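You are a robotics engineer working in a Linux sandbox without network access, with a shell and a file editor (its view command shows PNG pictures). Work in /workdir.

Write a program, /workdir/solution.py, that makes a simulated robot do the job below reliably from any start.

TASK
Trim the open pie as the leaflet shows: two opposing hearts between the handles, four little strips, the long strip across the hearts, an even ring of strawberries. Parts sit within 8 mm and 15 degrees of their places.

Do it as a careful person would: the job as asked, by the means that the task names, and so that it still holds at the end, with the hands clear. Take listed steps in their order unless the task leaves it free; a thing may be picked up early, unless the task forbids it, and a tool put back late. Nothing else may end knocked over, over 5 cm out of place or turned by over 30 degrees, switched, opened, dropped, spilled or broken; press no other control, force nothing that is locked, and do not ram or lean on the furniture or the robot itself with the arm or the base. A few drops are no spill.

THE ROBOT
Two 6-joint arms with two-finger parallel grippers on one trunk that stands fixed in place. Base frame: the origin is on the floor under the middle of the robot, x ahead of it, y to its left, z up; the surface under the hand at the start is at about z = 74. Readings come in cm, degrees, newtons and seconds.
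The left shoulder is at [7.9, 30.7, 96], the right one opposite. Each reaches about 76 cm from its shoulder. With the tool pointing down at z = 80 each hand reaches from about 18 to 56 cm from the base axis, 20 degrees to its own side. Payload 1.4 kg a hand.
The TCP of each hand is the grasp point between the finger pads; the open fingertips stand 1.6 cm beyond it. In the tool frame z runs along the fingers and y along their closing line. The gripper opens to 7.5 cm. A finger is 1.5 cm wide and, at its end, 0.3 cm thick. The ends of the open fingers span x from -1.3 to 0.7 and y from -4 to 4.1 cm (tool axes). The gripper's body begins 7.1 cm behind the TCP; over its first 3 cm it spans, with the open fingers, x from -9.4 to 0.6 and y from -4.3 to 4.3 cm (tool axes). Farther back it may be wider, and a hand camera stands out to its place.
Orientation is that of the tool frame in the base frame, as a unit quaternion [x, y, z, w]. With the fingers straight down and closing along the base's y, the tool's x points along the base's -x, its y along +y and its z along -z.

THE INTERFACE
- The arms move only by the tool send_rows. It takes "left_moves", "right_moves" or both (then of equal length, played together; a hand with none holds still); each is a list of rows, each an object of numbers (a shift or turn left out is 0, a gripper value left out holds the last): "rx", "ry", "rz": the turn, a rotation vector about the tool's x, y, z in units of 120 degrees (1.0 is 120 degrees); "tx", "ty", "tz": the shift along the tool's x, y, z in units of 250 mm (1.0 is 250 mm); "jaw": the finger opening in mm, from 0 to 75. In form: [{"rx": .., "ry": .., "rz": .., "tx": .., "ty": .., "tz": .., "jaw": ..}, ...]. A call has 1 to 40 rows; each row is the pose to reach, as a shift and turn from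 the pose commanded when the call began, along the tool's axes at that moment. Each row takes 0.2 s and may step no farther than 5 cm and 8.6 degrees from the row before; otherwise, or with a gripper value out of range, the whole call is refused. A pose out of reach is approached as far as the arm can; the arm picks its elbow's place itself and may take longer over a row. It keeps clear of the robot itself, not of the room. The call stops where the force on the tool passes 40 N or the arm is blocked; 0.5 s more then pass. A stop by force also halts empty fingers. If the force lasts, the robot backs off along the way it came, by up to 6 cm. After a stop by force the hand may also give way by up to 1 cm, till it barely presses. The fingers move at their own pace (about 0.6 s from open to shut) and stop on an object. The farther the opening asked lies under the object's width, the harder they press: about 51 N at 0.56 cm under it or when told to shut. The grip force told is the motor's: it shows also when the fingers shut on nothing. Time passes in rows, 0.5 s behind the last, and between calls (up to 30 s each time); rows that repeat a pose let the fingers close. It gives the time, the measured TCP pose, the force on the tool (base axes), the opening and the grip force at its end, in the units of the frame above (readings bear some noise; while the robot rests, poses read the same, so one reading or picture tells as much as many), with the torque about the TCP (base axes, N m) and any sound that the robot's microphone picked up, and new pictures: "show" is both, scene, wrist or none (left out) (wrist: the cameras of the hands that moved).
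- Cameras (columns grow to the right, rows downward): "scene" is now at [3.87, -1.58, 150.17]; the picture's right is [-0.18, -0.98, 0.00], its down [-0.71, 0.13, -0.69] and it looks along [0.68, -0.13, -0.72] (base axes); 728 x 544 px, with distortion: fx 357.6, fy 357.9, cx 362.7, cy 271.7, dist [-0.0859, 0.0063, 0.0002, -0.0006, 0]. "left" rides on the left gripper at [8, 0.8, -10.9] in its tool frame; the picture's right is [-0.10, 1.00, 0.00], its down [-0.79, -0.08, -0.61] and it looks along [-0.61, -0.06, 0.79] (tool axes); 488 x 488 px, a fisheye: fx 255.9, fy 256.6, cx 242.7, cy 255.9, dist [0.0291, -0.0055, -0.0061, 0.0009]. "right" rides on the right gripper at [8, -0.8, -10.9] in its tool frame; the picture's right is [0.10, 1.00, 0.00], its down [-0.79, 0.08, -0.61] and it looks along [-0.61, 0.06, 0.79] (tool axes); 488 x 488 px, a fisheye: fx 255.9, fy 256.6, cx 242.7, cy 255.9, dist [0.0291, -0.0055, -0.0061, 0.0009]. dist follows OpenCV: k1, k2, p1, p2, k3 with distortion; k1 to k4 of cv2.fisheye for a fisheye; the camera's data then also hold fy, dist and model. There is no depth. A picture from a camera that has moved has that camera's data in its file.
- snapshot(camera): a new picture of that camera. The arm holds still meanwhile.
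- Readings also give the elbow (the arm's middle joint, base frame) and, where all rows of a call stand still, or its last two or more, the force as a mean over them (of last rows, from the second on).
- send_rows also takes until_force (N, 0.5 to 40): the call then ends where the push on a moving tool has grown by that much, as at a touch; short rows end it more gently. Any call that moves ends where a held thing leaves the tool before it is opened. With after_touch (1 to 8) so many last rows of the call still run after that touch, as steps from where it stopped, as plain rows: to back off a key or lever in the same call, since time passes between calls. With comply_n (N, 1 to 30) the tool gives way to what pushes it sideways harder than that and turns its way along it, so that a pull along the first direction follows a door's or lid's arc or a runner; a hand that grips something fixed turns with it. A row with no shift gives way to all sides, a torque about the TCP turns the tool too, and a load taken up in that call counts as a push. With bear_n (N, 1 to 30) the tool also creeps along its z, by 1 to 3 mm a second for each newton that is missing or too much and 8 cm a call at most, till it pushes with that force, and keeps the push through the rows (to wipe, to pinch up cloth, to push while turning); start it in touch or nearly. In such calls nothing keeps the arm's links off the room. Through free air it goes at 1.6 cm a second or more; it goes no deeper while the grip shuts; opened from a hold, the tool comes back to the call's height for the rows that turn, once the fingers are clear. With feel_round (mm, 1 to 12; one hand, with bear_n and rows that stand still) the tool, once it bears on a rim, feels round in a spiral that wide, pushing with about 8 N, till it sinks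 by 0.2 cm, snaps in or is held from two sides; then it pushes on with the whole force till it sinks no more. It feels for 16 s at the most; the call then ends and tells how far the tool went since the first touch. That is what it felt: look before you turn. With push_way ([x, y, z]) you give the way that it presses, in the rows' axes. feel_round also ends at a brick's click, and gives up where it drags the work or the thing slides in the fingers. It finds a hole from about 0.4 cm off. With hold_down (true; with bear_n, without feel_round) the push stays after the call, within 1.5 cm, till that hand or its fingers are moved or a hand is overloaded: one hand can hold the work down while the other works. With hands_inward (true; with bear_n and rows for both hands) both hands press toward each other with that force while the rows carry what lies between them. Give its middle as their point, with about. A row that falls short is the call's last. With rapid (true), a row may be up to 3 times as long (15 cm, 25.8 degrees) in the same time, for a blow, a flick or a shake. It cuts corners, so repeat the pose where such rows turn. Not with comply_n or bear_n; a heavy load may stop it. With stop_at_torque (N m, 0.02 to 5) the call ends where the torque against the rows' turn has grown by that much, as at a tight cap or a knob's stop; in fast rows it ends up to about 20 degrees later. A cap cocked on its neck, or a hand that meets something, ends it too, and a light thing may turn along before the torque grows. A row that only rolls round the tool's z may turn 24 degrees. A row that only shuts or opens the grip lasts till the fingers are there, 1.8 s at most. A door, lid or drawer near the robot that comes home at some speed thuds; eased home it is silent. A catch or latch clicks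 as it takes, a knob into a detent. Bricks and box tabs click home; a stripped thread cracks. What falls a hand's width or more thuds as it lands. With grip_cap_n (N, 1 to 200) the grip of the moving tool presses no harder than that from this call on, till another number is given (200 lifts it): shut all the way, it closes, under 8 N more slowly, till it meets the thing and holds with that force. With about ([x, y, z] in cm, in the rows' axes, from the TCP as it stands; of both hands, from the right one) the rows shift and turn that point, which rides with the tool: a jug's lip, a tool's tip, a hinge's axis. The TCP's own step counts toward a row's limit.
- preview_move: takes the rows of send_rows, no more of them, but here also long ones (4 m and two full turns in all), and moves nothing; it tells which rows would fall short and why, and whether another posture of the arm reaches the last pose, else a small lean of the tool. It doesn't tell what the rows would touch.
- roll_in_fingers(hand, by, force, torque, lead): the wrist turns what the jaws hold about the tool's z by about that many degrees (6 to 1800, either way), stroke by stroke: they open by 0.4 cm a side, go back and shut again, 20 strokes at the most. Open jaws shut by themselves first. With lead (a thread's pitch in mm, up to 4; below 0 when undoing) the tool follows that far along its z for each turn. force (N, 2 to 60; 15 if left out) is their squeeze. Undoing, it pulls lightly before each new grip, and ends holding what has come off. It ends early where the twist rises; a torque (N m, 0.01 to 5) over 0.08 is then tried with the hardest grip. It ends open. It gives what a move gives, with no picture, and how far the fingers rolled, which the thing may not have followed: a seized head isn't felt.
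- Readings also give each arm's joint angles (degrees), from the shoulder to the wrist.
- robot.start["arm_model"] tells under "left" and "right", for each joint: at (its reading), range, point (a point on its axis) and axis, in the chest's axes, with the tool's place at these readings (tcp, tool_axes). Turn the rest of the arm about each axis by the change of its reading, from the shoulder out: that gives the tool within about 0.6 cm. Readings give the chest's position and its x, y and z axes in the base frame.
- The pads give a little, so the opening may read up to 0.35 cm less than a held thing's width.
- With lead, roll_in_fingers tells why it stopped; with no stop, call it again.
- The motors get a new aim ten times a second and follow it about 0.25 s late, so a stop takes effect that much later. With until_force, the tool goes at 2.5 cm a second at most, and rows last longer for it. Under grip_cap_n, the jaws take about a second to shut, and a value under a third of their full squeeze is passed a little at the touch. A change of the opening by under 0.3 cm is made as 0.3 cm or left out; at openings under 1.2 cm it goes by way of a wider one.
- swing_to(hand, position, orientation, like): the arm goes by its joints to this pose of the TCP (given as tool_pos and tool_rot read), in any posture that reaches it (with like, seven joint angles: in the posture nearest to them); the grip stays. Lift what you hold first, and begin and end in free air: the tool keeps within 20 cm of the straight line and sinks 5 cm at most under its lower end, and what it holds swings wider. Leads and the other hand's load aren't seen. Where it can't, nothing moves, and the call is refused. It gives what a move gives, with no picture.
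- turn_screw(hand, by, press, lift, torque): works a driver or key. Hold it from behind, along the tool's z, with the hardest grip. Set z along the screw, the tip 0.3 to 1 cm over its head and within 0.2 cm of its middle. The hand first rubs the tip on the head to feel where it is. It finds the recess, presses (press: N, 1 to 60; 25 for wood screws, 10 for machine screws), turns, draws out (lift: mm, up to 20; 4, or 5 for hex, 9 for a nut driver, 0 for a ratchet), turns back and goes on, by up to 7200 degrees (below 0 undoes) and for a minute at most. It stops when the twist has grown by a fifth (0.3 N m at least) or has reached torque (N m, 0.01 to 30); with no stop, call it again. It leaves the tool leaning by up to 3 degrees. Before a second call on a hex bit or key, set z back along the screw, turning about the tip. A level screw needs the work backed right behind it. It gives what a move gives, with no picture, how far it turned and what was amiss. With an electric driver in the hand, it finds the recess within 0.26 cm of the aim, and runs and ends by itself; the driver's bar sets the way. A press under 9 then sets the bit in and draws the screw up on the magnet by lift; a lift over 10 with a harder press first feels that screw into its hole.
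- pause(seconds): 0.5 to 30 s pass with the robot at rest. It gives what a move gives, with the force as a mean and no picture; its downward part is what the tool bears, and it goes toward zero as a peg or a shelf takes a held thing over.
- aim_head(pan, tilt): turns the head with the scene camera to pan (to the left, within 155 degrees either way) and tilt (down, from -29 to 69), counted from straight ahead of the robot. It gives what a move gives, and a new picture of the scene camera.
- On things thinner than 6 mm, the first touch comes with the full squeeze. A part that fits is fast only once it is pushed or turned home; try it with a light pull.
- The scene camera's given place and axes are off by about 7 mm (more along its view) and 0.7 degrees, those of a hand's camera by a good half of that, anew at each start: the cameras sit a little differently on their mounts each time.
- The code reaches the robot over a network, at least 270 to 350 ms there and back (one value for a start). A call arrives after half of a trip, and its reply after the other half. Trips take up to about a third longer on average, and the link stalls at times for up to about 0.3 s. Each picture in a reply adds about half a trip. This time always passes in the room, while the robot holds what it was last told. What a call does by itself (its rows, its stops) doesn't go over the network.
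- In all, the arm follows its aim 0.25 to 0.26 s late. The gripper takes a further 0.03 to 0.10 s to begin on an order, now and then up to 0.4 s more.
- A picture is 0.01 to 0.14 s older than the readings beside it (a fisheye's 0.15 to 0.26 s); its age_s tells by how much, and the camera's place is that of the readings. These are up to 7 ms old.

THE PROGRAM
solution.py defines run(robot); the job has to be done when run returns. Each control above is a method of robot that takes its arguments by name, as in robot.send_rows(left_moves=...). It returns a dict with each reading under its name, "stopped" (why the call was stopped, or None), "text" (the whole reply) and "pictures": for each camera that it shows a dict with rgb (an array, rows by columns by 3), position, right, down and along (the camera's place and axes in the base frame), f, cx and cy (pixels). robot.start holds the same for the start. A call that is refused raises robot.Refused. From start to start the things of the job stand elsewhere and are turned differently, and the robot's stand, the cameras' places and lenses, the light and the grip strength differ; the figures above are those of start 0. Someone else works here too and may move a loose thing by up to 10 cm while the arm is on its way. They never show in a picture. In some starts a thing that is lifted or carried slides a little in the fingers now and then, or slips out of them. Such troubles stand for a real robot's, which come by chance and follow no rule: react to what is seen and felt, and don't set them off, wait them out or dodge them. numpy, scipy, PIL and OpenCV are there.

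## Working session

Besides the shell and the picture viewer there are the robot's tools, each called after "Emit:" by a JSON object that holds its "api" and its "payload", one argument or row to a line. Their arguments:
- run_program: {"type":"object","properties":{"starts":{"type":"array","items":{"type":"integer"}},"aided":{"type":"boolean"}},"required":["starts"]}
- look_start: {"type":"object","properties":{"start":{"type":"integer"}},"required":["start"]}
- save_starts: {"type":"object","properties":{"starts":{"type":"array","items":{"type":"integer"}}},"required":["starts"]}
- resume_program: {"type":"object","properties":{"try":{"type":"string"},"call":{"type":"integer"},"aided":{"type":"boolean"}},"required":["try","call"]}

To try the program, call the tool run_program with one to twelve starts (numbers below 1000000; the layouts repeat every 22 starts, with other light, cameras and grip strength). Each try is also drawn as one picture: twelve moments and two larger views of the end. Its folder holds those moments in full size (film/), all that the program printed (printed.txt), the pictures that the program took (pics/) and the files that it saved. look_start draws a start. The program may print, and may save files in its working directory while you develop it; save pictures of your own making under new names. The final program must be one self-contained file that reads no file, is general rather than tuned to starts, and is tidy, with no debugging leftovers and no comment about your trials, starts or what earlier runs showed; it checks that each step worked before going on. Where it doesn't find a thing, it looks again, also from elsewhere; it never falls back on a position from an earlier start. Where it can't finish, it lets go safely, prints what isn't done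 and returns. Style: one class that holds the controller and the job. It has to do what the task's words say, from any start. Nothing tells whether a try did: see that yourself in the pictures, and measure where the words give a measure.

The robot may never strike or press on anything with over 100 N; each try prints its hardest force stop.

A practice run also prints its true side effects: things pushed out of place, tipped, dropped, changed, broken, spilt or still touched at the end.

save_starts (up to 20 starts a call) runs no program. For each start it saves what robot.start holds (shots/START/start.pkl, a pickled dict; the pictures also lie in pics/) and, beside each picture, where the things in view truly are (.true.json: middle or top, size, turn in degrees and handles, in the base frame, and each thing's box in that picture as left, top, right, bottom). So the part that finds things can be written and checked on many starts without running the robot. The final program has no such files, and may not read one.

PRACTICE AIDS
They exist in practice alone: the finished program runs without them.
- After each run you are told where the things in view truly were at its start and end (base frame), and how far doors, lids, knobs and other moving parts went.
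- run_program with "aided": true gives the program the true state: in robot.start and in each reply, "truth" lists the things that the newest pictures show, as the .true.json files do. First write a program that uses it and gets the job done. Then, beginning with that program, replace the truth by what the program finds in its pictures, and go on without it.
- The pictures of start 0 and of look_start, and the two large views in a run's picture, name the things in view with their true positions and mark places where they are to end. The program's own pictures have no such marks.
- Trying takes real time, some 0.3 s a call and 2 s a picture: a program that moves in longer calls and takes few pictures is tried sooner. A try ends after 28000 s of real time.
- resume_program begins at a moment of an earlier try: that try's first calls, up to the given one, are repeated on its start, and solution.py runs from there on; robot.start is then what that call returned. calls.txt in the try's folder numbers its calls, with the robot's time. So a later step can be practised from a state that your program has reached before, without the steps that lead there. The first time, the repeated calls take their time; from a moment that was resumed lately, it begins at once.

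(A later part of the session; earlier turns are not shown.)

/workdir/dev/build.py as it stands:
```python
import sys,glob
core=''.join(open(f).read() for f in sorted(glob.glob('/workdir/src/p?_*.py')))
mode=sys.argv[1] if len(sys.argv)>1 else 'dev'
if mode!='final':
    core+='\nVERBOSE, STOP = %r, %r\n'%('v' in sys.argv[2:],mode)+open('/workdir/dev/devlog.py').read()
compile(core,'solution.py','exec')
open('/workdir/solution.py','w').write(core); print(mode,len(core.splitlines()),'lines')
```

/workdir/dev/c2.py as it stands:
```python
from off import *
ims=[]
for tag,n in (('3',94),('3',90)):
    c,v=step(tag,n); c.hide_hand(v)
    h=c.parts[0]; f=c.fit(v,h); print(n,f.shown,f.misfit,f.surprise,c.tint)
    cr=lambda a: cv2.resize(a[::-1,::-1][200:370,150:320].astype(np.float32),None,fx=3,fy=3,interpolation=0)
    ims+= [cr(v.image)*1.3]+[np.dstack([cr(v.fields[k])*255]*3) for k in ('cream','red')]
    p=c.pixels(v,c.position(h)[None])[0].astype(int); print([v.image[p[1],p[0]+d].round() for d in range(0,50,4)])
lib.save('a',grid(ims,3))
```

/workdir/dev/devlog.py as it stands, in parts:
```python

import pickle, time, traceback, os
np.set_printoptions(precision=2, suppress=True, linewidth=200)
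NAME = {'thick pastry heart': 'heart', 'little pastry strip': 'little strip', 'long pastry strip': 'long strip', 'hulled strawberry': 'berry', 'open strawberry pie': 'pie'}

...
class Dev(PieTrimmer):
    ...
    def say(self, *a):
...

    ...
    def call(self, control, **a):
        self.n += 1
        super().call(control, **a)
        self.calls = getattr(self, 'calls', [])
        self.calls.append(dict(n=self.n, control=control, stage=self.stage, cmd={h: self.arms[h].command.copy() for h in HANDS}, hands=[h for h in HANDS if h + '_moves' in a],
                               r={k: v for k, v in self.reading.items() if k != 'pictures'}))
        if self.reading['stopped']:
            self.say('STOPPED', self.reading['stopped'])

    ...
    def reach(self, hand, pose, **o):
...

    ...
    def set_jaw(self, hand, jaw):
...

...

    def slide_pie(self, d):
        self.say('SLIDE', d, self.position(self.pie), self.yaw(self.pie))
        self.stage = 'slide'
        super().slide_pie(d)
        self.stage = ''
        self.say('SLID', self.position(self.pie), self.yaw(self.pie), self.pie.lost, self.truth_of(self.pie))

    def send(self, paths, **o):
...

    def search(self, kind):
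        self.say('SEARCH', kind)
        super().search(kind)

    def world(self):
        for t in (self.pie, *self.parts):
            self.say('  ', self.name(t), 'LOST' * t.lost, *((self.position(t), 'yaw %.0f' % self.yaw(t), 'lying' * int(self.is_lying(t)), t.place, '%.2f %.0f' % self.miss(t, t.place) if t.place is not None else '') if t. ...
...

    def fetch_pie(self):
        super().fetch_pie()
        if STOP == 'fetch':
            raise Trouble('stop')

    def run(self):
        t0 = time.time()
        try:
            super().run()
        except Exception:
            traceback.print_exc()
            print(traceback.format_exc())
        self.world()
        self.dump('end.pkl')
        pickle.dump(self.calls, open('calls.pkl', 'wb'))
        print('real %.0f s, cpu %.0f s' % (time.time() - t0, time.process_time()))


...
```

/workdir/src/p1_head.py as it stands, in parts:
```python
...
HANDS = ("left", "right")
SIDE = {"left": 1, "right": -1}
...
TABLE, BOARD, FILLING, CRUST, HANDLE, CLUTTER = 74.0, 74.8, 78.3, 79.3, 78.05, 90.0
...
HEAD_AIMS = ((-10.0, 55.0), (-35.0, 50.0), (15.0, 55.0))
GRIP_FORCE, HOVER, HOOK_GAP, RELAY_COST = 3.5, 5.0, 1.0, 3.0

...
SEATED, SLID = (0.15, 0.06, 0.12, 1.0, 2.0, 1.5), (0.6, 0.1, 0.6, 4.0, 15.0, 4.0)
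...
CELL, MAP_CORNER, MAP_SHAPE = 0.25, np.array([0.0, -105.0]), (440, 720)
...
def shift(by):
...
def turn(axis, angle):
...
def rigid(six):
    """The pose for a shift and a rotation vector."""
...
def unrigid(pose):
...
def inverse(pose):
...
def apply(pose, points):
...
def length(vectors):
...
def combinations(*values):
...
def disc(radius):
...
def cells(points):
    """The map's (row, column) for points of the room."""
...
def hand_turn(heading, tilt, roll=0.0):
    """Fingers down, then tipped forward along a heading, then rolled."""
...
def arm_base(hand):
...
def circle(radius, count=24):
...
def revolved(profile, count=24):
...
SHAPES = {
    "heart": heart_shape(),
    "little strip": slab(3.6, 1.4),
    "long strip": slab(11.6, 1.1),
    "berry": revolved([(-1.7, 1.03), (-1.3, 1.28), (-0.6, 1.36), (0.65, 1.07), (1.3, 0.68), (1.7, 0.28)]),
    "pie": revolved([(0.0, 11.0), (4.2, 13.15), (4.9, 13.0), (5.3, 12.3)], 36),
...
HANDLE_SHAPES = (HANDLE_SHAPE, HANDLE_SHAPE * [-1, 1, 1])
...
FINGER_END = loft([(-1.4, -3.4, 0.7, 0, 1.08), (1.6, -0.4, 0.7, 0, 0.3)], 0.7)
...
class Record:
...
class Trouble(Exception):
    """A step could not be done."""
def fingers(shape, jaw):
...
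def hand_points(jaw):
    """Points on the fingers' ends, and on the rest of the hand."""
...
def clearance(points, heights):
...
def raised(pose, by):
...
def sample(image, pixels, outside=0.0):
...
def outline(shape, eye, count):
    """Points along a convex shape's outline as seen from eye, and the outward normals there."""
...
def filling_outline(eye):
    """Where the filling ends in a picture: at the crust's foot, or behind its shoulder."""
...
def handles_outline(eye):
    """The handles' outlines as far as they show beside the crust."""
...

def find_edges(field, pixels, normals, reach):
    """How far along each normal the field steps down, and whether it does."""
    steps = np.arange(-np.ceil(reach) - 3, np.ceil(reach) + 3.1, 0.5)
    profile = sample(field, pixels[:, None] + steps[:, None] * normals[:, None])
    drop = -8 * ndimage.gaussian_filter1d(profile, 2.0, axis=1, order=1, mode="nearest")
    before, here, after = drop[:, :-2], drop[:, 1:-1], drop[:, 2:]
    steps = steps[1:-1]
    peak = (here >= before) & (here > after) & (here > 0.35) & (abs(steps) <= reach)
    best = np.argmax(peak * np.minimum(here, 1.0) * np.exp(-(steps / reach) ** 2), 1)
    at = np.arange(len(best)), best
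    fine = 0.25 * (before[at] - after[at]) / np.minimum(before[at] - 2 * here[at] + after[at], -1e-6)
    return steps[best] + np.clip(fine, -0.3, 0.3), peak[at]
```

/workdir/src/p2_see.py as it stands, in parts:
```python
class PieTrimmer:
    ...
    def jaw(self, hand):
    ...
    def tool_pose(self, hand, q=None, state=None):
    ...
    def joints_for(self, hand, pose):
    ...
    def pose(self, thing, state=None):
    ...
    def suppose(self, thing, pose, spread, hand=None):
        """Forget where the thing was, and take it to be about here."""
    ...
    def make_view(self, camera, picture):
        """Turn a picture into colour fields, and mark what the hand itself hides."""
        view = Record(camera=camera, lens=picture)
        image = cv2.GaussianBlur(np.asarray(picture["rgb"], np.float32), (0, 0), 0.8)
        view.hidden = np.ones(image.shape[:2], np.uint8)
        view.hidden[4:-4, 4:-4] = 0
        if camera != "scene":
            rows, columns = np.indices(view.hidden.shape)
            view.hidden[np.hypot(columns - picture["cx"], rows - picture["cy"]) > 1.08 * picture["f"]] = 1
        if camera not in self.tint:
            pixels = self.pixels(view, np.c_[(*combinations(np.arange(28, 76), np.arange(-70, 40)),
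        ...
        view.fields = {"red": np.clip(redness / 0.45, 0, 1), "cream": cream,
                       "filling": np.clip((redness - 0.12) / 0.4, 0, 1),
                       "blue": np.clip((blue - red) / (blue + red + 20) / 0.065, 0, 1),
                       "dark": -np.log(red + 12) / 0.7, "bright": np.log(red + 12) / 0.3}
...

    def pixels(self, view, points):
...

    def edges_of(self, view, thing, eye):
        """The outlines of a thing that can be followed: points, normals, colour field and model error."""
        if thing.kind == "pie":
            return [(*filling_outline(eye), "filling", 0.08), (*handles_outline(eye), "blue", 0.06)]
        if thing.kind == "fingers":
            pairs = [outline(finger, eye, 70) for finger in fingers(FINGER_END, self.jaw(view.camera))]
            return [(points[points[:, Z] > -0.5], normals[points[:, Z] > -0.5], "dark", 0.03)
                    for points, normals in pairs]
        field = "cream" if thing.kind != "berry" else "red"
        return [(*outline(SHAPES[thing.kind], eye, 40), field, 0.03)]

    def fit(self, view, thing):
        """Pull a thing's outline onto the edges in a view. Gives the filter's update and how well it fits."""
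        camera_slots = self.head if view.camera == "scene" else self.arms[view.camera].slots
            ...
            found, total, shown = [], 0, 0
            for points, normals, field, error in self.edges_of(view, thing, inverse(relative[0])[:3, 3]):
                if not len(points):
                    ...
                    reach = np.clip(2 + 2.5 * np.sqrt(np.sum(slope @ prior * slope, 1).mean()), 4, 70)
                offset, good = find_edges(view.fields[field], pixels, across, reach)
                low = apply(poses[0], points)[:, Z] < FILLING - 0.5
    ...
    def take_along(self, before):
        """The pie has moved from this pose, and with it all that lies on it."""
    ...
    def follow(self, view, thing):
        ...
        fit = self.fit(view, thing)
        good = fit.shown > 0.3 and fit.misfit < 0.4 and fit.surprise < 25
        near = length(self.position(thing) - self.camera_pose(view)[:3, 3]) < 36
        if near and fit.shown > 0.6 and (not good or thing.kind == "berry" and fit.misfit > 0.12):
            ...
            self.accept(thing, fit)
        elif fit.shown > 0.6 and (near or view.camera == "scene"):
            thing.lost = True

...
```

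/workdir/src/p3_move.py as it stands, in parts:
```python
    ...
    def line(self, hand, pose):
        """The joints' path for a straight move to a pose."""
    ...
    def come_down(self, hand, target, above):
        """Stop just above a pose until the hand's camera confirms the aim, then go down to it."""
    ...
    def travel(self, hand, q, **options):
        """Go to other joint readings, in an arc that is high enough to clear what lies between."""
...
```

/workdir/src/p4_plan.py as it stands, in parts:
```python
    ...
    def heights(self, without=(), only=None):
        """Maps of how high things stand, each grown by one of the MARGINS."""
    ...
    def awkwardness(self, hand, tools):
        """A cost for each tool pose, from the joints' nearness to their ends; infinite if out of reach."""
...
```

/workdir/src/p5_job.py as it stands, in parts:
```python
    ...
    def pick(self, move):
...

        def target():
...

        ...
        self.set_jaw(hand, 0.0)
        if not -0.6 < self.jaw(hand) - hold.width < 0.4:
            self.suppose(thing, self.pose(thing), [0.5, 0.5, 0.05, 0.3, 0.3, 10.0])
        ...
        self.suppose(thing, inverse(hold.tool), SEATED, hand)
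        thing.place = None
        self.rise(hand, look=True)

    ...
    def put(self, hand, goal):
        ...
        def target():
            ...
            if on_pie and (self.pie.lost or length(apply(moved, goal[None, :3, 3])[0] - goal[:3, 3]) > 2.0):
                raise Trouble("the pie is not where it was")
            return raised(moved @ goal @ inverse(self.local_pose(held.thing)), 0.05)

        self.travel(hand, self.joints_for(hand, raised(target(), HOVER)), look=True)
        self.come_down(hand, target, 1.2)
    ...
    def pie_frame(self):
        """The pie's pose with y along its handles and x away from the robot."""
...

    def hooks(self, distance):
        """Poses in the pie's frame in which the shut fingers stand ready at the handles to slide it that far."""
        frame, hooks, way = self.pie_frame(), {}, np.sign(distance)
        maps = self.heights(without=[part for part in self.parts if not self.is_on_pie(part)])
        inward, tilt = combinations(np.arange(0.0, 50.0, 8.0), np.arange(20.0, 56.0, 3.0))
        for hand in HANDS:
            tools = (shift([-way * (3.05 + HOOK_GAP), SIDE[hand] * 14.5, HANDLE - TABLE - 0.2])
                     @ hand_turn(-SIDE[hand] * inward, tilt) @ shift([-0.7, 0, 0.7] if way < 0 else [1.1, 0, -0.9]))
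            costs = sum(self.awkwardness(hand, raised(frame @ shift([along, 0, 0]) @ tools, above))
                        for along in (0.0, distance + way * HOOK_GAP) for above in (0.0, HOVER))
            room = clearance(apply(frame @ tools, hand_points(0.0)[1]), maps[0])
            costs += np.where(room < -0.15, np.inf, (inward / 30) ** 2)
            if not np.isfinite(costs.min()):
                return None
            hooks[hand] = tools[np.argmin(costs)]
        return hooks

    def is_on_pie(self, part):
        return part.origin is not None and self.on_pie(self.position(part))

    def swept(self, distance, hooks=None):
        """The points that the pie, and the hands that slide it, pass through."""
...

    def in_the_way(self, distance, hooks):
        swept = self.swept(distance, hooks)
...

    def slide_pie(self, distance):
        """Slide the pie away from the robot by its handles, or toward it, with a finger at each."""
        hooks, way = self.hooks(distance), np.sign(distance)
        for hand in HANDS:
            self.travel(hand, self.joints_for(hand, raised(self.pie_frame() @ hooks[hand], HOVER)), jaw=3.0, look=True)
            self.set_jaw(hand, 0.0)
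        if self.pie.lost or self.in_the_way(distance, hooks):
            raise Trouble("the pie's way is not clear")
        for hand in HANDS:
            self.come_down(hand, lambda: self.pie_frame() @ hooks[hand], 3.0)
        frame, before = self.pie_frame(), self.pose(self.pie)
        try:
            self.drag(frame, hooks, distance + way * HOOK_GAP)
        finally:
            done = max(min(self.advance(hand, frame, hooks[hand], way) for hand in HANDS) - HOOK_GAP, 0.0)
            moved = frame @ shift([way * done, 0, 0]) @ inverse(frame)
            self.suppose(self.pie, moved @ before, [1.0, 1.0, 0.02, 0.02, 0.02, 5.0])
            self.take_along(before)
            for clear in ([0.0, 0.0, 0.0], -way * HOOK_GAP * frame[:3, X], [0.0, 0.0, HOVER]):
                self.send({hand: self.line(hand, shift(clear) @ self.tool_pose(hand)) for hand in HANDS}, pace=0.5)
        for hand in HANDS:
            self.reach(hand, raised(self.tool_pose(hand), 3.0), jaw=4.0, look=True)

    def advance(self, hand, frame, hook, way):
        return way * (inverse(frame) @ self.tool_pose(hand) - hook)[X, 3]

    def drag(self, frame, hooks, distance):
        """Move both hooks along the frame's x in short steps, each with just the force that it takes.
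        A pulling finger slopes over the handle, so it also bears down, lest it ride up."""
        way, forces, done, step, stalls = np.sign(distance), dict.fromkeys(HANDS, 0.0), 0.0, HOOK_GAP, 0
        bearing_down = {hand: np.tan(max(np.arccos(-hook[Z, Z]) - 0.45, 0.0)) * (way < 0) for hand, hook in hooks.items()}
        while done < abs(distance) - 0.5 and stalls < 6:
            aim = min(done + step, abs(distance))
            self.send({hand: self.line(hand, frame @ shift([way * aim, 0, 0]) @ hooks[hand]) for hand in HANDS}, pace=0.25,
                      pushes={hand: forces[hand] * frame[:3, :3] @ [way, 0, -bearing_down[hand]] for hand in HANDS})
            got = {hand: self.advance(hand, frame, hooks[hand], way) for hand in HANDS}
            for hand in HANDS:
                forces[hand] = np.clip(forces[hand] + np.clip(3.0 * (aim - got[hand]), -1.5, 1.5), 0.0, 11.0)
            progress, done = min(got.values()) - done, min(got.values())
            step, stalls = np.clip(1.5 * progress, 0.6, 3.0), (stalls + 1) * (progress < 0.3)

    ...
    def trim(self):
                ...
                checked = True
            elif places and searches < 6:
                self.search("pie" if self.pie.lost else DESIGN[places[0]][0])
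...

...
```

View /workdir/tmp/a.png

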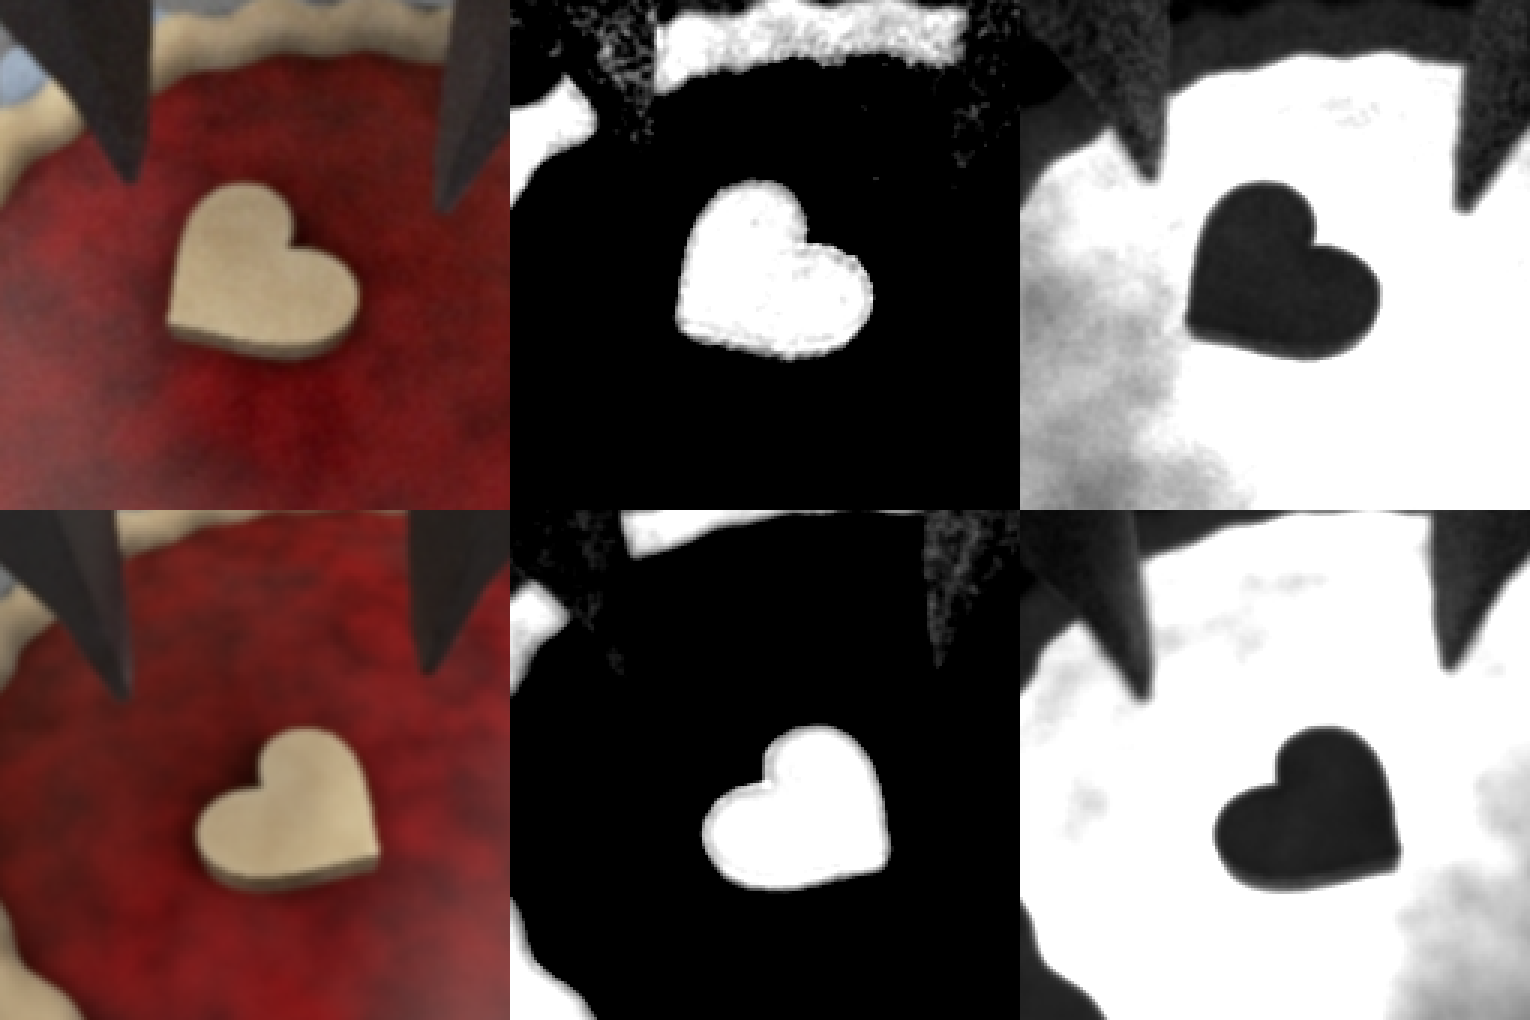

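```bash
cd /workdir; cat > dev/ed.py <<'E'
import sys
def rep(f,a,b,n=1):
    f='/workdir/'+(f if '/' in f else 'src/'+{'1':'p1_head','2':'p2_see','3':'p3_move','4':'p4_plan','5':'p5_job'}[f]+'.py'); s=open(f).read()
    assert s.count(a)>=1,('missing',f,a[:70]); assert n==0 or s.count(a)==n,('many',s.count(a),a[:70]); open(f,'w').write(s.replace(a,b))
def between(f,a,b,new):
    f='/workdir/'+(f if '/' in f else 'src/'+{'1':'p1_head','2':'p2_see','3':'p3_move','4':'p4_plan','5':'p5_job'}[f]+'.py'); s=open(f).read()
    assert s.count(a)==1,('start',s.count(a),a); i=s.index(a); j=s.index(b,i+1) if b else len(s); open(f,'w').write(s[:i]+new+s[j:])
E
git init -q . 2>/dev/null; printf 'runs\nshots\npics\ntmp\nstart0\n' > .gitignore; git add -A >/dev/null 2>&1; git -c user.name=a -c user.email=a@b commit -qm "draft" 2>&1 | tail -1
cat > /tmp/e.py <<'E'
import sys; sys.path.insert(0,'/workdir/dev')
from ed import *
rep('1','GRIP_FORCE, HOVER, HOOK_GAP, RELAY_COST = 3.5, 5.0, 1.0, 3.0','GRIP_FORCE, PULL_FORCE, HOVER, HOOK_GAP, RELAY_COST = 2.5, 11.0, 5.0, 1.0, 3.0')
between('1','def find_edges(',None,'''def find_edges(fields, pixels, normals, reach):
    """How far along each normal a field steps down, and whether one does. The first field that does counts."""
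    steps = np.arange(-np.ceil(reach) - 3, np.ceil(reach) + 3.1, 0.5)
    lines, steps = pixels[:, None] + steps[:, None] * normals[:, None], steps[1:-1]
    offsets, found = np.zeros(len(pixels)), np.zeros(len(pixels), bool)
    for field in fields:
        drop = -8 * ndimage.gaussian_filter1d(sample(field, lines), 2.0, axis=1, order=1, mode="nearest")
        before, here, after = drop[:, :-2], drop[:, 1:-1], drop[:, 2:]
        peak = (here >= before) & (here > after) & (here > 0.35) & (abs(steps) <= reach)
        best = np.argmax(peak * np.minimum(here, 1.0) * np.exp(-(steps / reach) ** 2), 1)
        at = np.arange(len(best)), best
        fine = 0.25 * (before[at] - after[at]) / np.minimum(before[at] - 2 * here[at] + after[at], -1e-6)
        offsets, found = np.where(found, offsets, steps[best] + np.clip(fine, -0.3, 0.3)), found | peak[at]
    return offsets, found
''')
rep('2','''                       "filling": np.clip((redness - 0.12) / 0.4, 0, 1),
''','''                       "pale": np.clip((0.38 - redness) / 0.3, 0, 1), "filling": np.clip((redness - 0.12) / 0.4, 0, 1),
''')
between('2','    def edges_of(','    def fit(','''    def edges_of(self, view, thing, eye):
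        """The outlines of a thing that can be followed: points, normals, colour fields and model error."""
        if thing.kind == "pie":
            return [(*filling_outline(eye), ["filling"], 0.08), (*handles_outline(eye), ["blue"], 0.06)]
        if thing.kind == "fingers":
            pairs = [outline(finger, eye, 70) for finger in fingers(FINGER_END, self.jaw(view.camera))]
            return [(points[points[:, Z] > -0.5], normals[points[:, Z] > -0.5], ["dark"], 0.03)
                    for points, normals in pairs]
        points, normals = outline(self.arms[thing.hand].held.shape if thing.hand else SHAPES[thing.kind], eye, 40)
        real = (thing.kind != "heart") | (abs(points[:, X]) > 0.9) | (points[:, Y] < 0)
        return [(points[real], normals[real], ["red", "bright"] if thing.kind == "berry" else ["pale", "cream"], 0.035)]

''')
rep('2','for points, normals, field, error in','for points, normals, fields, error in')
rep('2','find_edges(view.fields[field], pixels, across, reach)','find_edges([view.fields[name] for name in fields], pixels, across, reach)')
rep('2','''        good = fit.shown > 0.3 and fit.misfit < 0.4 and fit.surprise < 25
''','''        good = fit.shown > 0.3 and fit.misfit < 0.45 and fit.surprise < 25
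''')
rep('2','''        elif fit.shown > 0.6 and (near or view.camera == "scene"):
            thing.lost = True''','''        elif fit.shown > 0.6 and (near or view.camera == "scene") and (fit.misfit > 0.6 or fit.surprise > 25):
            thing.lost = True''')
between('5','        if not -0.6 < self.jaw(hand) - hold.width','        thing.place = None','''        if not 0.7 * hold.width - 0.2 < self.jaw(hand) < hold.width + 0.3:
            self.suppose(thing, self.pose(thing), [0.5, 0.5, 0.05, 0.3, 0.3, 10.0])
            self.set_jaw(hand, hold.jaw)
            raise Trouble(f"the fingers did not get a {thing.kind} properly")
        seat = rigid(unrigid(inverse(self.tool_pose(hand)) @ target()) * [1, 0, 1, 0, 1, 0]) @ inverse(hold.tool)
        squashed = apply(seat, SHAPES[thing.kind]) * [1, min(self.jaw(hand) / hold.width, 1), 1]
        self.arms[hand].held = Record(thing=thing, seat=seat, shape=apply(inverse(seat), squashed),
                                      width=self.jaw(hand), jaw=hold.jaw)
        self.suppose(thing, seat, SEATED, hand)
''')
rep('5','''                raise Trouble("the pie is not where it was")
            return raised(moved''','''                raise Trouble("the pie is not where it was")
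            if clearance(apply(moved @ goal, 0.7 * SHAPES[held.thing.kind]), self.heights()[0]) < -0.2:
                raise Trouble(f"there is no room to put down a {held.thing.kind}")
            return raised(moved''')
# pulling only
between('5','    def hooks(','    def is_on_pie','''    def hooks(self, distance):
        """Poses in the pie's frame in which the shut fingers stand behind the handles, to pull it that far."""
        frame, hooks = self.pie_frame(), {}
        maps = self.heights(without=[part for part in self.parts if not self.is_on_pie(part)])
        inward, tilt = combinations(np.arange(0.0, 50.0, 8.0), np.arange(20.0, 56.0, 3.0))
        for hand in HANDS:
            tools = (shift([3.05 + HOOK_GAP, SIDE[hand] * 14.5, HANDLE - TABLE - 0.2])
                     @ hand_turn(-SIDE[hand] * inward, tilt) @ shift([-0.7, 0, 0.7]))
            costs = sum(self.awkwardness(hand, raised(frame @ shift([-along, 0, 0]) @ tools, above))
                        for along in (0.0, distance + HOOK_GAP) for above in (0.0, HOVER))
            room = clearance(apply(frame @ tools, hand_points(0.0)[1]), maps[0])
            costs += np.where(room < -0.15, np.inf, (inward / 30) ** 2)
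            if not np.isfinite(costs.min()):
                return None
            hooks[hand] = tools[np.argmin(costs)]
        return hooks

''')
between('5','    def swept(','    def in_the_way','''    def swept(self, distance, hooks):
        """The points that the pie, and the hands that pull it, pass through."""
        pie = [revolved([(0.0, 11.2), (1.6, 12.1), (3.2, 12.9)], 90), apply(turn(Z, 90), np.vstack(HANDLE_SHAPES))]
        hands = [apply(hook, np.vstack(hand_points(0.0))) for hook in hooks.values()]
        along = self.pie_frame() @ shift(np.linspace(0.2, 1.0, 30)[:, None] * [-distance, 0, 0])
        return np.vstack([*apply(along, np.vstack(pie + hands)), apply(self.pie_frame(), np.vstack(hands))])

''')
between('5','    def slide_pie(','    def fetch_pie','''    def slide_pie(self, distance):
        """Pull the pie toward the robot, with a finger behind each handle."""
        hooks = self.hooks(distance)
        for hand in HANDS:
            self.travel(hand, self.joints_for(hand, raised(self.pie_frame() @ hooks[hand], HOVER)), jaw=3.0, look=True)
            self.set_jaw(hand, 0.0)
        if self.pie.lost or self.in_the_way(distance, hooks):
            raise Trouble("the pie's way is not clear")
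        for hand in HANDS:
            self.come_down(hand, lambda: self.pie_frame() @ hooks[hand], 3.0)
        frame, before = self.pie_frame(), self.pose(self.pie)
        try:
            self.drag(frame, hooks, distance + HOOK_GAP)
        finally:
            done = max(-self.hook_shifts(frame, hooks)[:, X].mean() - HOOK_GAP, 0.0)
            self.suppose(self.pie, shift(-done * frame[:3, X]) @ before, [1.0, 1.0, 0.02, 0.02, 0.02, 5.0])
            self.take_along(before)
            for clear in ([0.0, 0.0, 0.0], HOOK_GAP * frame[:3, X], [0.0, 0.0, HOVER]):
                self.send({hand: self.line(hand, shift(clear) @ self.tool_pose(hand)) for hand in HANDS}, pace=0.5)
        for hand in HANDS:
            self.reach(hand, raised(self.tool_pose(hand), 3.0), jaw=4.0, look=True)

    def hook_shifts(self, frame, hooks):
        return np.array([(inverse(frame) @ self.tool_pose(hand) - hooks[hand])[:3, 3] for hand in HANDS])

    def drag(self, frame, hooks, distance):
        """Pull in short steps, each with just the force that it takes. A finger that rides up bears down."""
        forces, got, rise, step, stalls = np.zeros(2), np.zeros(2), np.zeros(2), HOOK_GAP, 0
        while got.mean() < distance - 0.5 and stalls < 3 and rise.max() < 1.8:
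            aims = np.minimum(0.7 * got + 0.3 * got.mean() + step, distance)
            pushes = -np.c_[forces, np.zeros(2), 2.0 * np.maximum(rise - 0.5, 0)] @ frame[:3, :3].T
            self.send({hand: self.line(hand, frame @ shift([-aim, 0, 0]) @ hooks[hand]) for hand, aim in zip(HANDS, aims)},
                      pace=0.25, pushes=dict(zip(HANDS, pushes)))
            before, (got, _, rise) = got, self.hook_shifts(frame, hooks).T * [[-1], [1], [1]]
            progress = np.mean(got - before)
            stalls = (stalls + 1) * (progress < 0.3 and forces.max() == PULL_FORCE)
            forces = np.clip(forces + np.clip(3.0 * (aims - got), -1.5, 2.0), 0.0, PULL_FORCE)
            step = np.clip(2.0 * progress, 0.8, 3.0)

    def pull_needed(self):
        """How far the pie should come so that both hands can work all over it, as far as the boards allow."""
        frame = self.pie_frame()
        boards = cv2.dilate(self.ground, disc(1.2 / CELL))
        for distance in np.arange(28.0):
            middle, further = apply(frame, np.array([[-distance, 0, 0], [-distance - 1, 0, 0]]))
            reaches = [length((middle - arm_base(hand))[:2]) for hand in HANDS]
            front = further[:2] + circle(11.0, 72)[20:53]
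            if max(reaches) < 52 or further[X] < 41 or boards[cells(front)].max() > TABLE + 0.1:
                break
        return distance if distance > 3 and self.hooks(distance) else 0.0

''')
rep('5','elif places and searches < 6:','elif places and searches < 4:')
rep('dev/devlog.py','''        self.n += 1
''','''        self.n += 1
        if self.reading['t'] > LIMIT:
            raise TimeoutError('dev time limit')
''')
rep('dev/devlog.py','''        self.say('SEARCH', kind)
''','''        self.say('SEARCH', kind)
        self.searches = getattr(self, 'searches', 0) + 1
        if self.searches > SEARCHES:
            raise TimeoutError('dev search limit')
''')
rep('dev/devlog.py','''import pickle, time, traceback, os
''','''import pickle, time, traceback, os
LIMIT, SEARCHES = 1500, 2
''')
rep('dev/devlog.py',"            traceback.print_exc()\n","")
E
python /tmp/e.py && python dev/build.py dev && cd dev && python c2.py | grep -v array\(\\[1[0-9][0-9]
```

```text
bash: line 96: git: command not found
dev 1509 lines
94 1.0 0.12962757908578806 0.6197477431934344 {'scene': array([1.08, 1.01, 0.91], dtype=float32), 'left': array([1.08, 1.  , 0.92], dtype=float32), 'right': array([1.1, 1. , 0.9], dtype=float32)}
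90 1.0 0.1102035022694879 9.334187047708248 {'scene': array([1.08, 1.01, 0.91], dtype=float32), 'left': array([1.08, 1.  , 0.92], dtype=float32), 'right': array([1.1, 1. , 0.9], dtype=float32)}
```

Emit:
{"api": "run_program", "payload": {
  "starts": [0,1,3,5],
  "aided": true
}}

```text
start 0: the program ran to its end; ended at 727 s after 234 calls; force stops 0; side effects: tart band broken; picture: runs/016_start0/film.png
truly, at the start (base frame, cm): thick pastry heart middle [54.6, 26.0, 75.2], turned 99.0 degrees; thick pastry heart middle [51.4, 17.1, 75.2], turned -90.0 degrees; little pastry strip middle [44.4, 29.2, 75.2], turned -12.0 degrees; little pastry strip middle [43.7, 24.5, 75.2], turned -4.0 degrees; little pastry strip middle [42.0, 20.9, 75.2], turned -34.0 degrees; little pastry strip middle [42.4, 15.2, 75.2], turned -4.0 degrees; long pastry strip middle [45.2, 9.7, 75.2], turned -6.0 degrees; hulled strawberry middle [68.6, -54.0, 75.7], turned 51.0 degrees; hulled strawberry middle [37.2, -33.3, 75.7], turned -60.0 degrees; hulled strawberry middle [72.6, -48.3, 75.7], turned 127.0 degrees; hulled strawberry middle [49.0, -51.1, 76.5], turned 86.0 degrees; hulled strawberry middle [28.8, -32.9, 75.7], turned -19.0 degrees; hulled strawberry middle [48.7, -64.0, 75.7], turned 172.0 degrees; hulled strawberry middle [54.9, -43.3, 76.5], turned 178.0 degrees; hulled strawberry middle [71.7, -61.1, 75.7], turned 73.0 degrees; hulled strawberry middle [35.6, -21.1, 75.7], turned -87.0 degrees
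truly, at the end (base frame, cm): thick pastry heart middle [41.8, -12.6, 78.7], turned -94.0 degrees; thick pastry heart middle [41.1, -18.2, 78.7], turned 86.0 degrees; little pastry strip middle [36.9, -12.4, 78.7], turned -123.0 degrees; little pastry strip middle [36.4, -18.0, 78.7], turned -66.0 degrees; little pastry strip middle [46.0, -18.4, 78.7], turned -123.0 degrees; little pastry strip middle [46.5, -12.9, 78.7], turned -65.0 degrees; long pastry strip middle [45.5, 9.7, 75.2], turned -6.0 degrees; hulled strawberry middle [68.6, -54.0, 75.7], turned 51.0 degrees; hulled strawberry middle [37.2, -33.3, 75.7], turned -60.0 degrees; hulled strawberry middle [72.6, -48.3, 75.7], turned 127.0 degrees; hulled strawberry middle [49.0, -51.1, 76.5], turned 86.0 degrees; hulled strawberry middle [28.8, -32.9, 75.7], turned -19.0 degrees; hulled strawberry middle [48.7, -64.0, 75.7], turned 172.0 degrees; hulled strawberry middle [54.9, -43.3, 76.5], turned 178.0 degrees; hulled strawberry middle [71.7, -61.1, 75.7], turned 73.0 degrees; hulled strawberry middle [37.3, -41.1, 75.7], turned -117.0 degrees
Trouble: stopped in row 10 (right hand): the arm was blocked (hand on something outside); the commanded pose i
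Trouble: stopped in row 6 (left hand): the held thing left the tool; the commanded pose is now the measured on
Trouble: a heart slipped out of the fingers
Trouble: a heart is not where it was
Trouble: the fingers did not get a long strip properly
Trouble: the fingers did not get a long strip properly
Trouble: the fingers did not get a long strip properly
Trouble: a long strip is not where it was
Traceback (most recent call last):
real 567 s, cpu 25 s

start 1: the program ran to its end; ended at 565 s after 185 calls; force stops 0; side effects: tart band broken; picture: runs/016_start1/film.png
truly, at the start (base frame, cm): thick pastry heart middle [54.3, 27.8, 75.2], turned -75.0 degrees; thick pastry heart middle [55.4, 21.5, 75.2], turned -158.0 degrees; little pastry strip middle [45.0, 24.9, 75.2], turned -137.0 degrees; little pastry strip middle [47.2, 22.3, 75.2], turned 27.0 degrees; little pastry strip middle [49.1, 18.0, 75.2], turned 19.0 degrees; little pastry strip middle [49.8, 13.9, 75.2], turned -122.0 degrees; long pastry strip middle [56.3, 10.5, 75.2], turned 25.0 degrees; hulled strawberry middle [48.8, -30.0, 75.2], turned 46.0 degrees; hulled strawberry middle [68.8, -54.7, 75.7], turned 19.0 degrees; hulled strawberry middle [36.8, -33.7, 75.7], turned -103.0 degrees; hulled strawberry middle [73.7, -33.9, 75.7], turned -175.0 degrees; hulled strawberry middle [42.0, -33.0, 75.7], turned -153.0 degrees; hulled strawberry middle [37.5, -26.4, 75.7], turned -39.0 degrees; hulled strawberry middle [51.6, -44.1, 76.5], turned 76.0 degrees; hulled strawberry middle [38.9, -47.5, 75.7], turned 132.0 degrees; hulled strawberry middle [69.2, -35.5, 75.2], turned -89.0 degrees
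truly, at the end (base frame, cm): thick pastry heart middle [42.2, -12.6, 78.7], turned -90.0 degrees; thick pastry heart middle [42.4, -18.0, 78.7], turned 88.0 degrees; little pastry strip middle [47.0, -12.8, 78.7], turned -60.0 degrees; little pastry strip middle [47.0, -18.2, 78.7], turned -117.0 degrees; long pastry strip middle [56.6, 10.1, 75.2], turned 25.0 degrees; hulled strawberry middle [34.9, -53.9, 75.2], turned 91.0 degrees; hulled strawberry middle [68.8, -54.7, 75.7], turned 19.0 degrees; hulled strawberry middle [36.8, -33.7, 75.7], turned -103.0 degrees; hulled strawberry middle [73.7, -33.9, 75.7], turned -175.0 degrees; hulled strawberry middle [34.7, -40.2, 75.7], turned -168.0 degrees; hulled strawberry middle [31.4, -47.2, 75.7], turned -69.0 degrees; hulled strawberry middle [51.6, -44.1, 76.5], turned 76.0 degrees; hulled strawberry middle [38.9, -47.5, 75.7], turned 132.0 degrees; hulled strawberry middle [69.2, -35.5, 75.2], turned -89.0 degrees; hulled strawberry middle [43.9, -40.5, 75.7], turned -7.0 degrees; red pastry board middle [54.6, 19.6, 74.4], turned -66.0 degrees
Trouble: the fingers did not get a long strip properly
Trouble: the fingers did not get a long strip properly
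Trouble: the fingers did not get a long strip properly
Traceback (most recent call last):
real 464 s, cpu 18 s

start 3: the program ran to its end; ended at 581 s after 192 calls; force stops 0; side effects: tart band broken; picture: runs/016_start3/film.png
truly, at the start (base frame, cm): thick pastry heart middle [57.8, 35.4, 75.2], turned -117.0 degrees; thick pastry heart middle [55.0, 27.5, 75.2], turned -101.0 degrees; little pastry strip middle [50.5, 40.6, 75.2], turned -23.0 degrees; little pastry strip middle [48.9, 36.2, 75.2], turned -15.0 degrees; little pastry strip middle [47.4, 31.7, 75.2], turned -23.0 degrees; little pastry strip middle [45.8, 27.3, 75.2], turned -15.0 degrees; long pastry strip middle [45.5, 20.7, 75.2], turned 133.0 degrees; hulled strawberry middle [52.1, -44.5, 76.5], turned -139.0 degrees; hulled strawberry middle [71.8, -39.6, 75.7], turned 129.0 degrees; hulled strawberry middle [64.5, -40.4, 76.5], turned -166.0 degrees; hulled strawberry middle [72.3, -29.7, 75.7], turned -141.0 degrees; hulled strawberry middle [28.1, -29.7, 75.7], turned -14.0 degrees; hulled strawberry middle [49.7, -51.3, 75.7], turned -38.0 degrees; hulled strawberry middle [38.8, -46.8, 75.7], turned -65.0 degrees; hulled strawberry middle [61.2, -33.6, 76.5], turned -80.0 degrees; hulled strawberry middle [35.5, -38.4, 75.7], turned -142.0 degrees
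truly, at the end (base frame, cm): thick pastry heart middle [45.0, -7.8, 78.7], turned 90.0 degrees; thick pastry heart middle [45.2, -2.2, 78.7], turned -91.0 degrees; little pastry strip middle [40.3, -8.0, 78.7], turned -61.0 degrees; little pastry strip middle [40.2, -2.4, 78.7], turned -120.0 degrees; little pastry strip middle [49.9, -8.2, 78.7], turned -120.0 degrees; little pastry strip middle [50.0, -2.6, 78.7], turned -62.0 degrees; long pastry strip middle [45.7, 20.5, 75.2], turned 132.0 degrees; hulled strawberry middle [52.1, -44.5, 76.5], turned -139.0 degrees; hulled strawberry middle [71.8, -39.6, 75.7], turned 129.0 degrees; hulled strawberry middle [64.5, -40.4, 76.5], turned -166.0 degrees; hulled strawberry middle [72.3, -29.7, 75.7], turned -141.0 degrees; hulled strawberry middle [28.1, -29.7, 75.7], turned -14.0 degrees; hulled strawberry middle [49.7, -51.3, 75.7], turned -38.0 degrees; hulled strawberry middle [38.8, -46.8, 75.7], turned -65.0 degrees; hulled strawberry middle [61.2, -33.6, 76.5], turned -80.0 degrees; hulled strawberry middle [35.5, -38.4, 75.7], turned -142.0 degrees
Trouble: stopped in row 7 (left hand): the arm was blocked (hand on something outside); the commanded pose is 
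Trouble: a heart is not where it was
Trouble: the fingers did not get a long strip properly
Trouble: the fingers did not get a long strip properly
Trouble: the fingers did not get a long strip properly
Trouble: the fingers did not get a long strip properly
Trouble: the fingers did not get a long strip properly
Trouble: the fingers did not get a long strip properly
Trouble: the fingers did not get a long strip properly
Trouble: a long strip is not where it was
Trouble: the fingers did not get a long strip properly
Trouble: a long strip is not where it was
Traceback (most recent call last):
real 465 s, cpu 23 s

start 5: the program ran to its end; ended at 479 s after 149 calls; force stops 0; side effects: tart bit1 broken; picture: runs/016_start5/film.png
truly, at the start (base frame, cm): thick pastry heart middle [48.6, 7.5, 75.2], turned 11.0 degrees; thick pastry heart middle [44.6, -1.0, 75.2], turned 46.0 degrees; little pastry strip middle [39.4, 11.7, 75.2], turned -13.0 degrees; little pastry strip middle [38.7, 7.1, 75.2], turned -5.0 degrees; little pastry strip middle [37.9, 2.4, 75.2], turned -13.0 degrees; little pastry strip middle [37.1, -2.2, 75.2], turned -5.0 degrees; long pastry strip middle [38.7, -9.4, 75.2], turned -13.0 degrees; hulled strawberry middle [55.0, -69.5, 76.5], turned -40.0 degrees; hulled strawberry middle [64.1, -60.5, 75.7], turned 109.0 degrees; hulled strawberry middle [26.5, -46.2, 75.7], turned -25.0 degrees; hulled strawberry middle [44.4, -78.7, 75.7], turned 143.0 degrees; hulled strawberry middle [64.6, -77.1, 75.7], turned -73.0 degrees; hulled strawberry middle [73.1, -50.6, 75.7], turned -103.0 degrees; hulled strawberry middle [24.8, -59.4, 75.7], turned 127.0 degrees; hulled strawberry middle [56.2, -60.9, 76.5],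 turned -114.0 degrees; hulled strawberry middle [37.7, -39.3, 75.7], turned 112.0 degrees
truly, at the end (base frame, cm): thick pastry heart middle [55.9, -33.1, 78.7], turned 90.0 degrees; thick pastry heart middle [56.0, -27.1, 78.7], turned -90.0 degrees; little pastry strip middle [51.3, -27.3, 78.7], turned -119.0 degrees; little pastry strip middle [39.2, -33.1, 74.4], turned -9.0 degrees; little pastry strip middle [60.9, -32.7, 78.7], turned -119.0 degrees; little pastry strip middle [60.7, -27.3, 78.7], turned -61.0 degrees; long pastry strip middle [38.8, -9.0, 75.2], turned -13.0 degrees; hulled strawberry middle [55.0, -69.5, 76.5], turned -40.0 degrees; hulled strawberry middle [64.1, -60.5, 75.7], turned 109.0 degrees; hulled strawberry middle [26.5, -46.2, 75.7], turned -25.0 degrees; hulled strawberry middle [44.4, -78.7, 75.7], turned 143.0 degrees; hulled strawberry middle [64.6, -77.1, 75.7], turned -73.0 degrees; hulled strawberry middle [73.1, -50.6, 75.7], turned -103.0 degrees; hulled strawberry middle [24.8, -59.4, 75.7], turned 127.0 degrees; hulled strawberry middle [56.2, -60.9, 76.5], turned -114.0 degrees; hulled strawberry middle [37.7, -39.3, 75.7], turned 112.0 degrees
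Trouble: stopped in row 6 (left hand): the held thing left the tool; the commanded pose is now the measured on
Trouble: a heart slipped out of the fingers
Trouble: the fingers did not get a little strip properly
Trouble: the fingers did not get a little strip properly
Trouble: the pie is not where it was
Traceback (most recent call last):
real 400 s, cpu 22 s
```

```bash
cd /workdir; cat > dev/lg.sh <<'E'
#!/bin/bash
# lg.sh RUN [pattern] : short log
f=$(ls -d /workdir/runs/*$1 | tail -1)/log.txt
grep -E "${2:-PICK|PUT|Trouble|SEARCH|SLID| jaw 0.0|Not done|The pie}" $f | sed 's/array//g; s/  */ /g; s/\[ /[/g; s/ \]/]/g; s/; the commanded pose is now the measured one//' | cut -c1-${3:-170}
E
chmod +x dev/lg.sh; for s in 0 1 3 5; do echo == $s; dev/lg.sh 016_start$s "PICK| jaw 0.0" | awk '/PICK/{n=$4" "$5; for(i=1;i<=NF;i++) if($i=="w") w=$(i+1); next} {printf "%s:%s w%s %s/%s; ", $1,n,w,$5,$6}'; echo; done; grep -n -B1 -A3 "^19[0-9] \|^20[0-9] " runs/016_start0/calls.txt | head -5
```

```text
== 0
22:berry14 right w2.7 2.65/1.8; 31:berry14 right w2.7 0.0/0.1; 33:berry14 right w2.7 0.0/21.0; 61:berry14 right w2.7 0.0/9.3; 64:berry14 right w2.7 0.0/9.2; 86:heart1 left w4.23 4.15/1.6; 95:heart0 left w4.23 3.84/4.5; 110:heart0 right w4.23 4.08/1.5; 122:heart1 left w4.23 3.64/11.4; 140:heart1 right w4.23 3.88/4.3; 152:little_strip2 right w3.6 3.09/4.9; 163:little_strip5 right w3.6 3.43/1.5; 174:little_strip3 left w3.6 3.43/1.8; 186:little_strip4 left w1.4 1.22/3.2; 199:long_strip6 right w1.1 0.31/32.2; 213:long_strip6 right w1.1 0.48/2.2; 228:long_strip6 right w1.1 0.34/17.8; 
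== 1
22:berry7 right w2.7 2.66/3.4; 32:berry12 right w2.7 2.62/3.4; 42:berry16 right w2.7 2.62/3.6; 51:berry16 right w2.7 0.0/0.0; 53:berry16 right w2.7 0.0/7.9; 84:heart1 left w4.23 4.06/0.9; 102:heart0 left w4.23 3.71/4.4; 116:little_strip2 right w1.4 1.19/4.1; 129:little_strip5 left w1.4 1.26/2.2; 139:little_strip4 left w1.4 1.23/3.1; 149:little_strip3 left w3.6 3.29/2.4; 160:long_strip6 left w1.1 0.32/37.5; 172:long_strip6 left w1.1 0.45/3.6; 183:long_strip6 right w1.1 0.32/20.1; 
== 3
22: w 0.06/0.0; 25: w 0.06/0.1; 56:heart0 left w4.23 3.66/18.0; 66:heart1 left w4.23 3.81/3.4; 80:heart1 right w4.23 3.52/12.1; 93:little_strip3 left w1.4 1.14/5.6; 109:little_strip5 left w3.6 3.22/2.8; 120:little_strip2 left w1.4 1.15/5.7; 130:little_strip4 left w1.4 1.3/1.4; 140:long_strip6 left w1.1 0.42/6.7; 149:long_strip6 left w1.1 0.5/1.7; 155:long_strip6 left w1.1 0.45/4.6; 161:long_strip6 left w1.1 0.42/7.0; 167:long_strip6 left w1.1 0.42/7.0; 173:long_strip6 left w1.1 0.42/7.2; 179:long_strip6 left w1.1 0.42/6.7; 189:long_strip6 left w1.1 0.42/6.9; 
== 5
24:heart1 right w4.23 3.71/4.0; 37:heart0 left w4.23 4.05/1.6; 50:heart0 right w4.23 3.77/3.2; 62:heart0 right w4.23 3.74/3.4; 74:little_strip5 right w3.6 3.16/3.7; 87:little_strip4 right w3.6 3.3/1.4; 99:little_strip3 right w1.4 0.58/20.1; 108:little_strip2 right w3.6 3.06/4.9; 119:little_strip3 right w1.4 0.41/51.6; 137:little_strip3 right w3.6 3.2/2.2; 
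189-189 567.0 s send_rows
190:190 569.3 s send_rows
191:191 571.0 s send_rows
192:192 573.6 s send_rows
193:193 579.0 s send_rows
```

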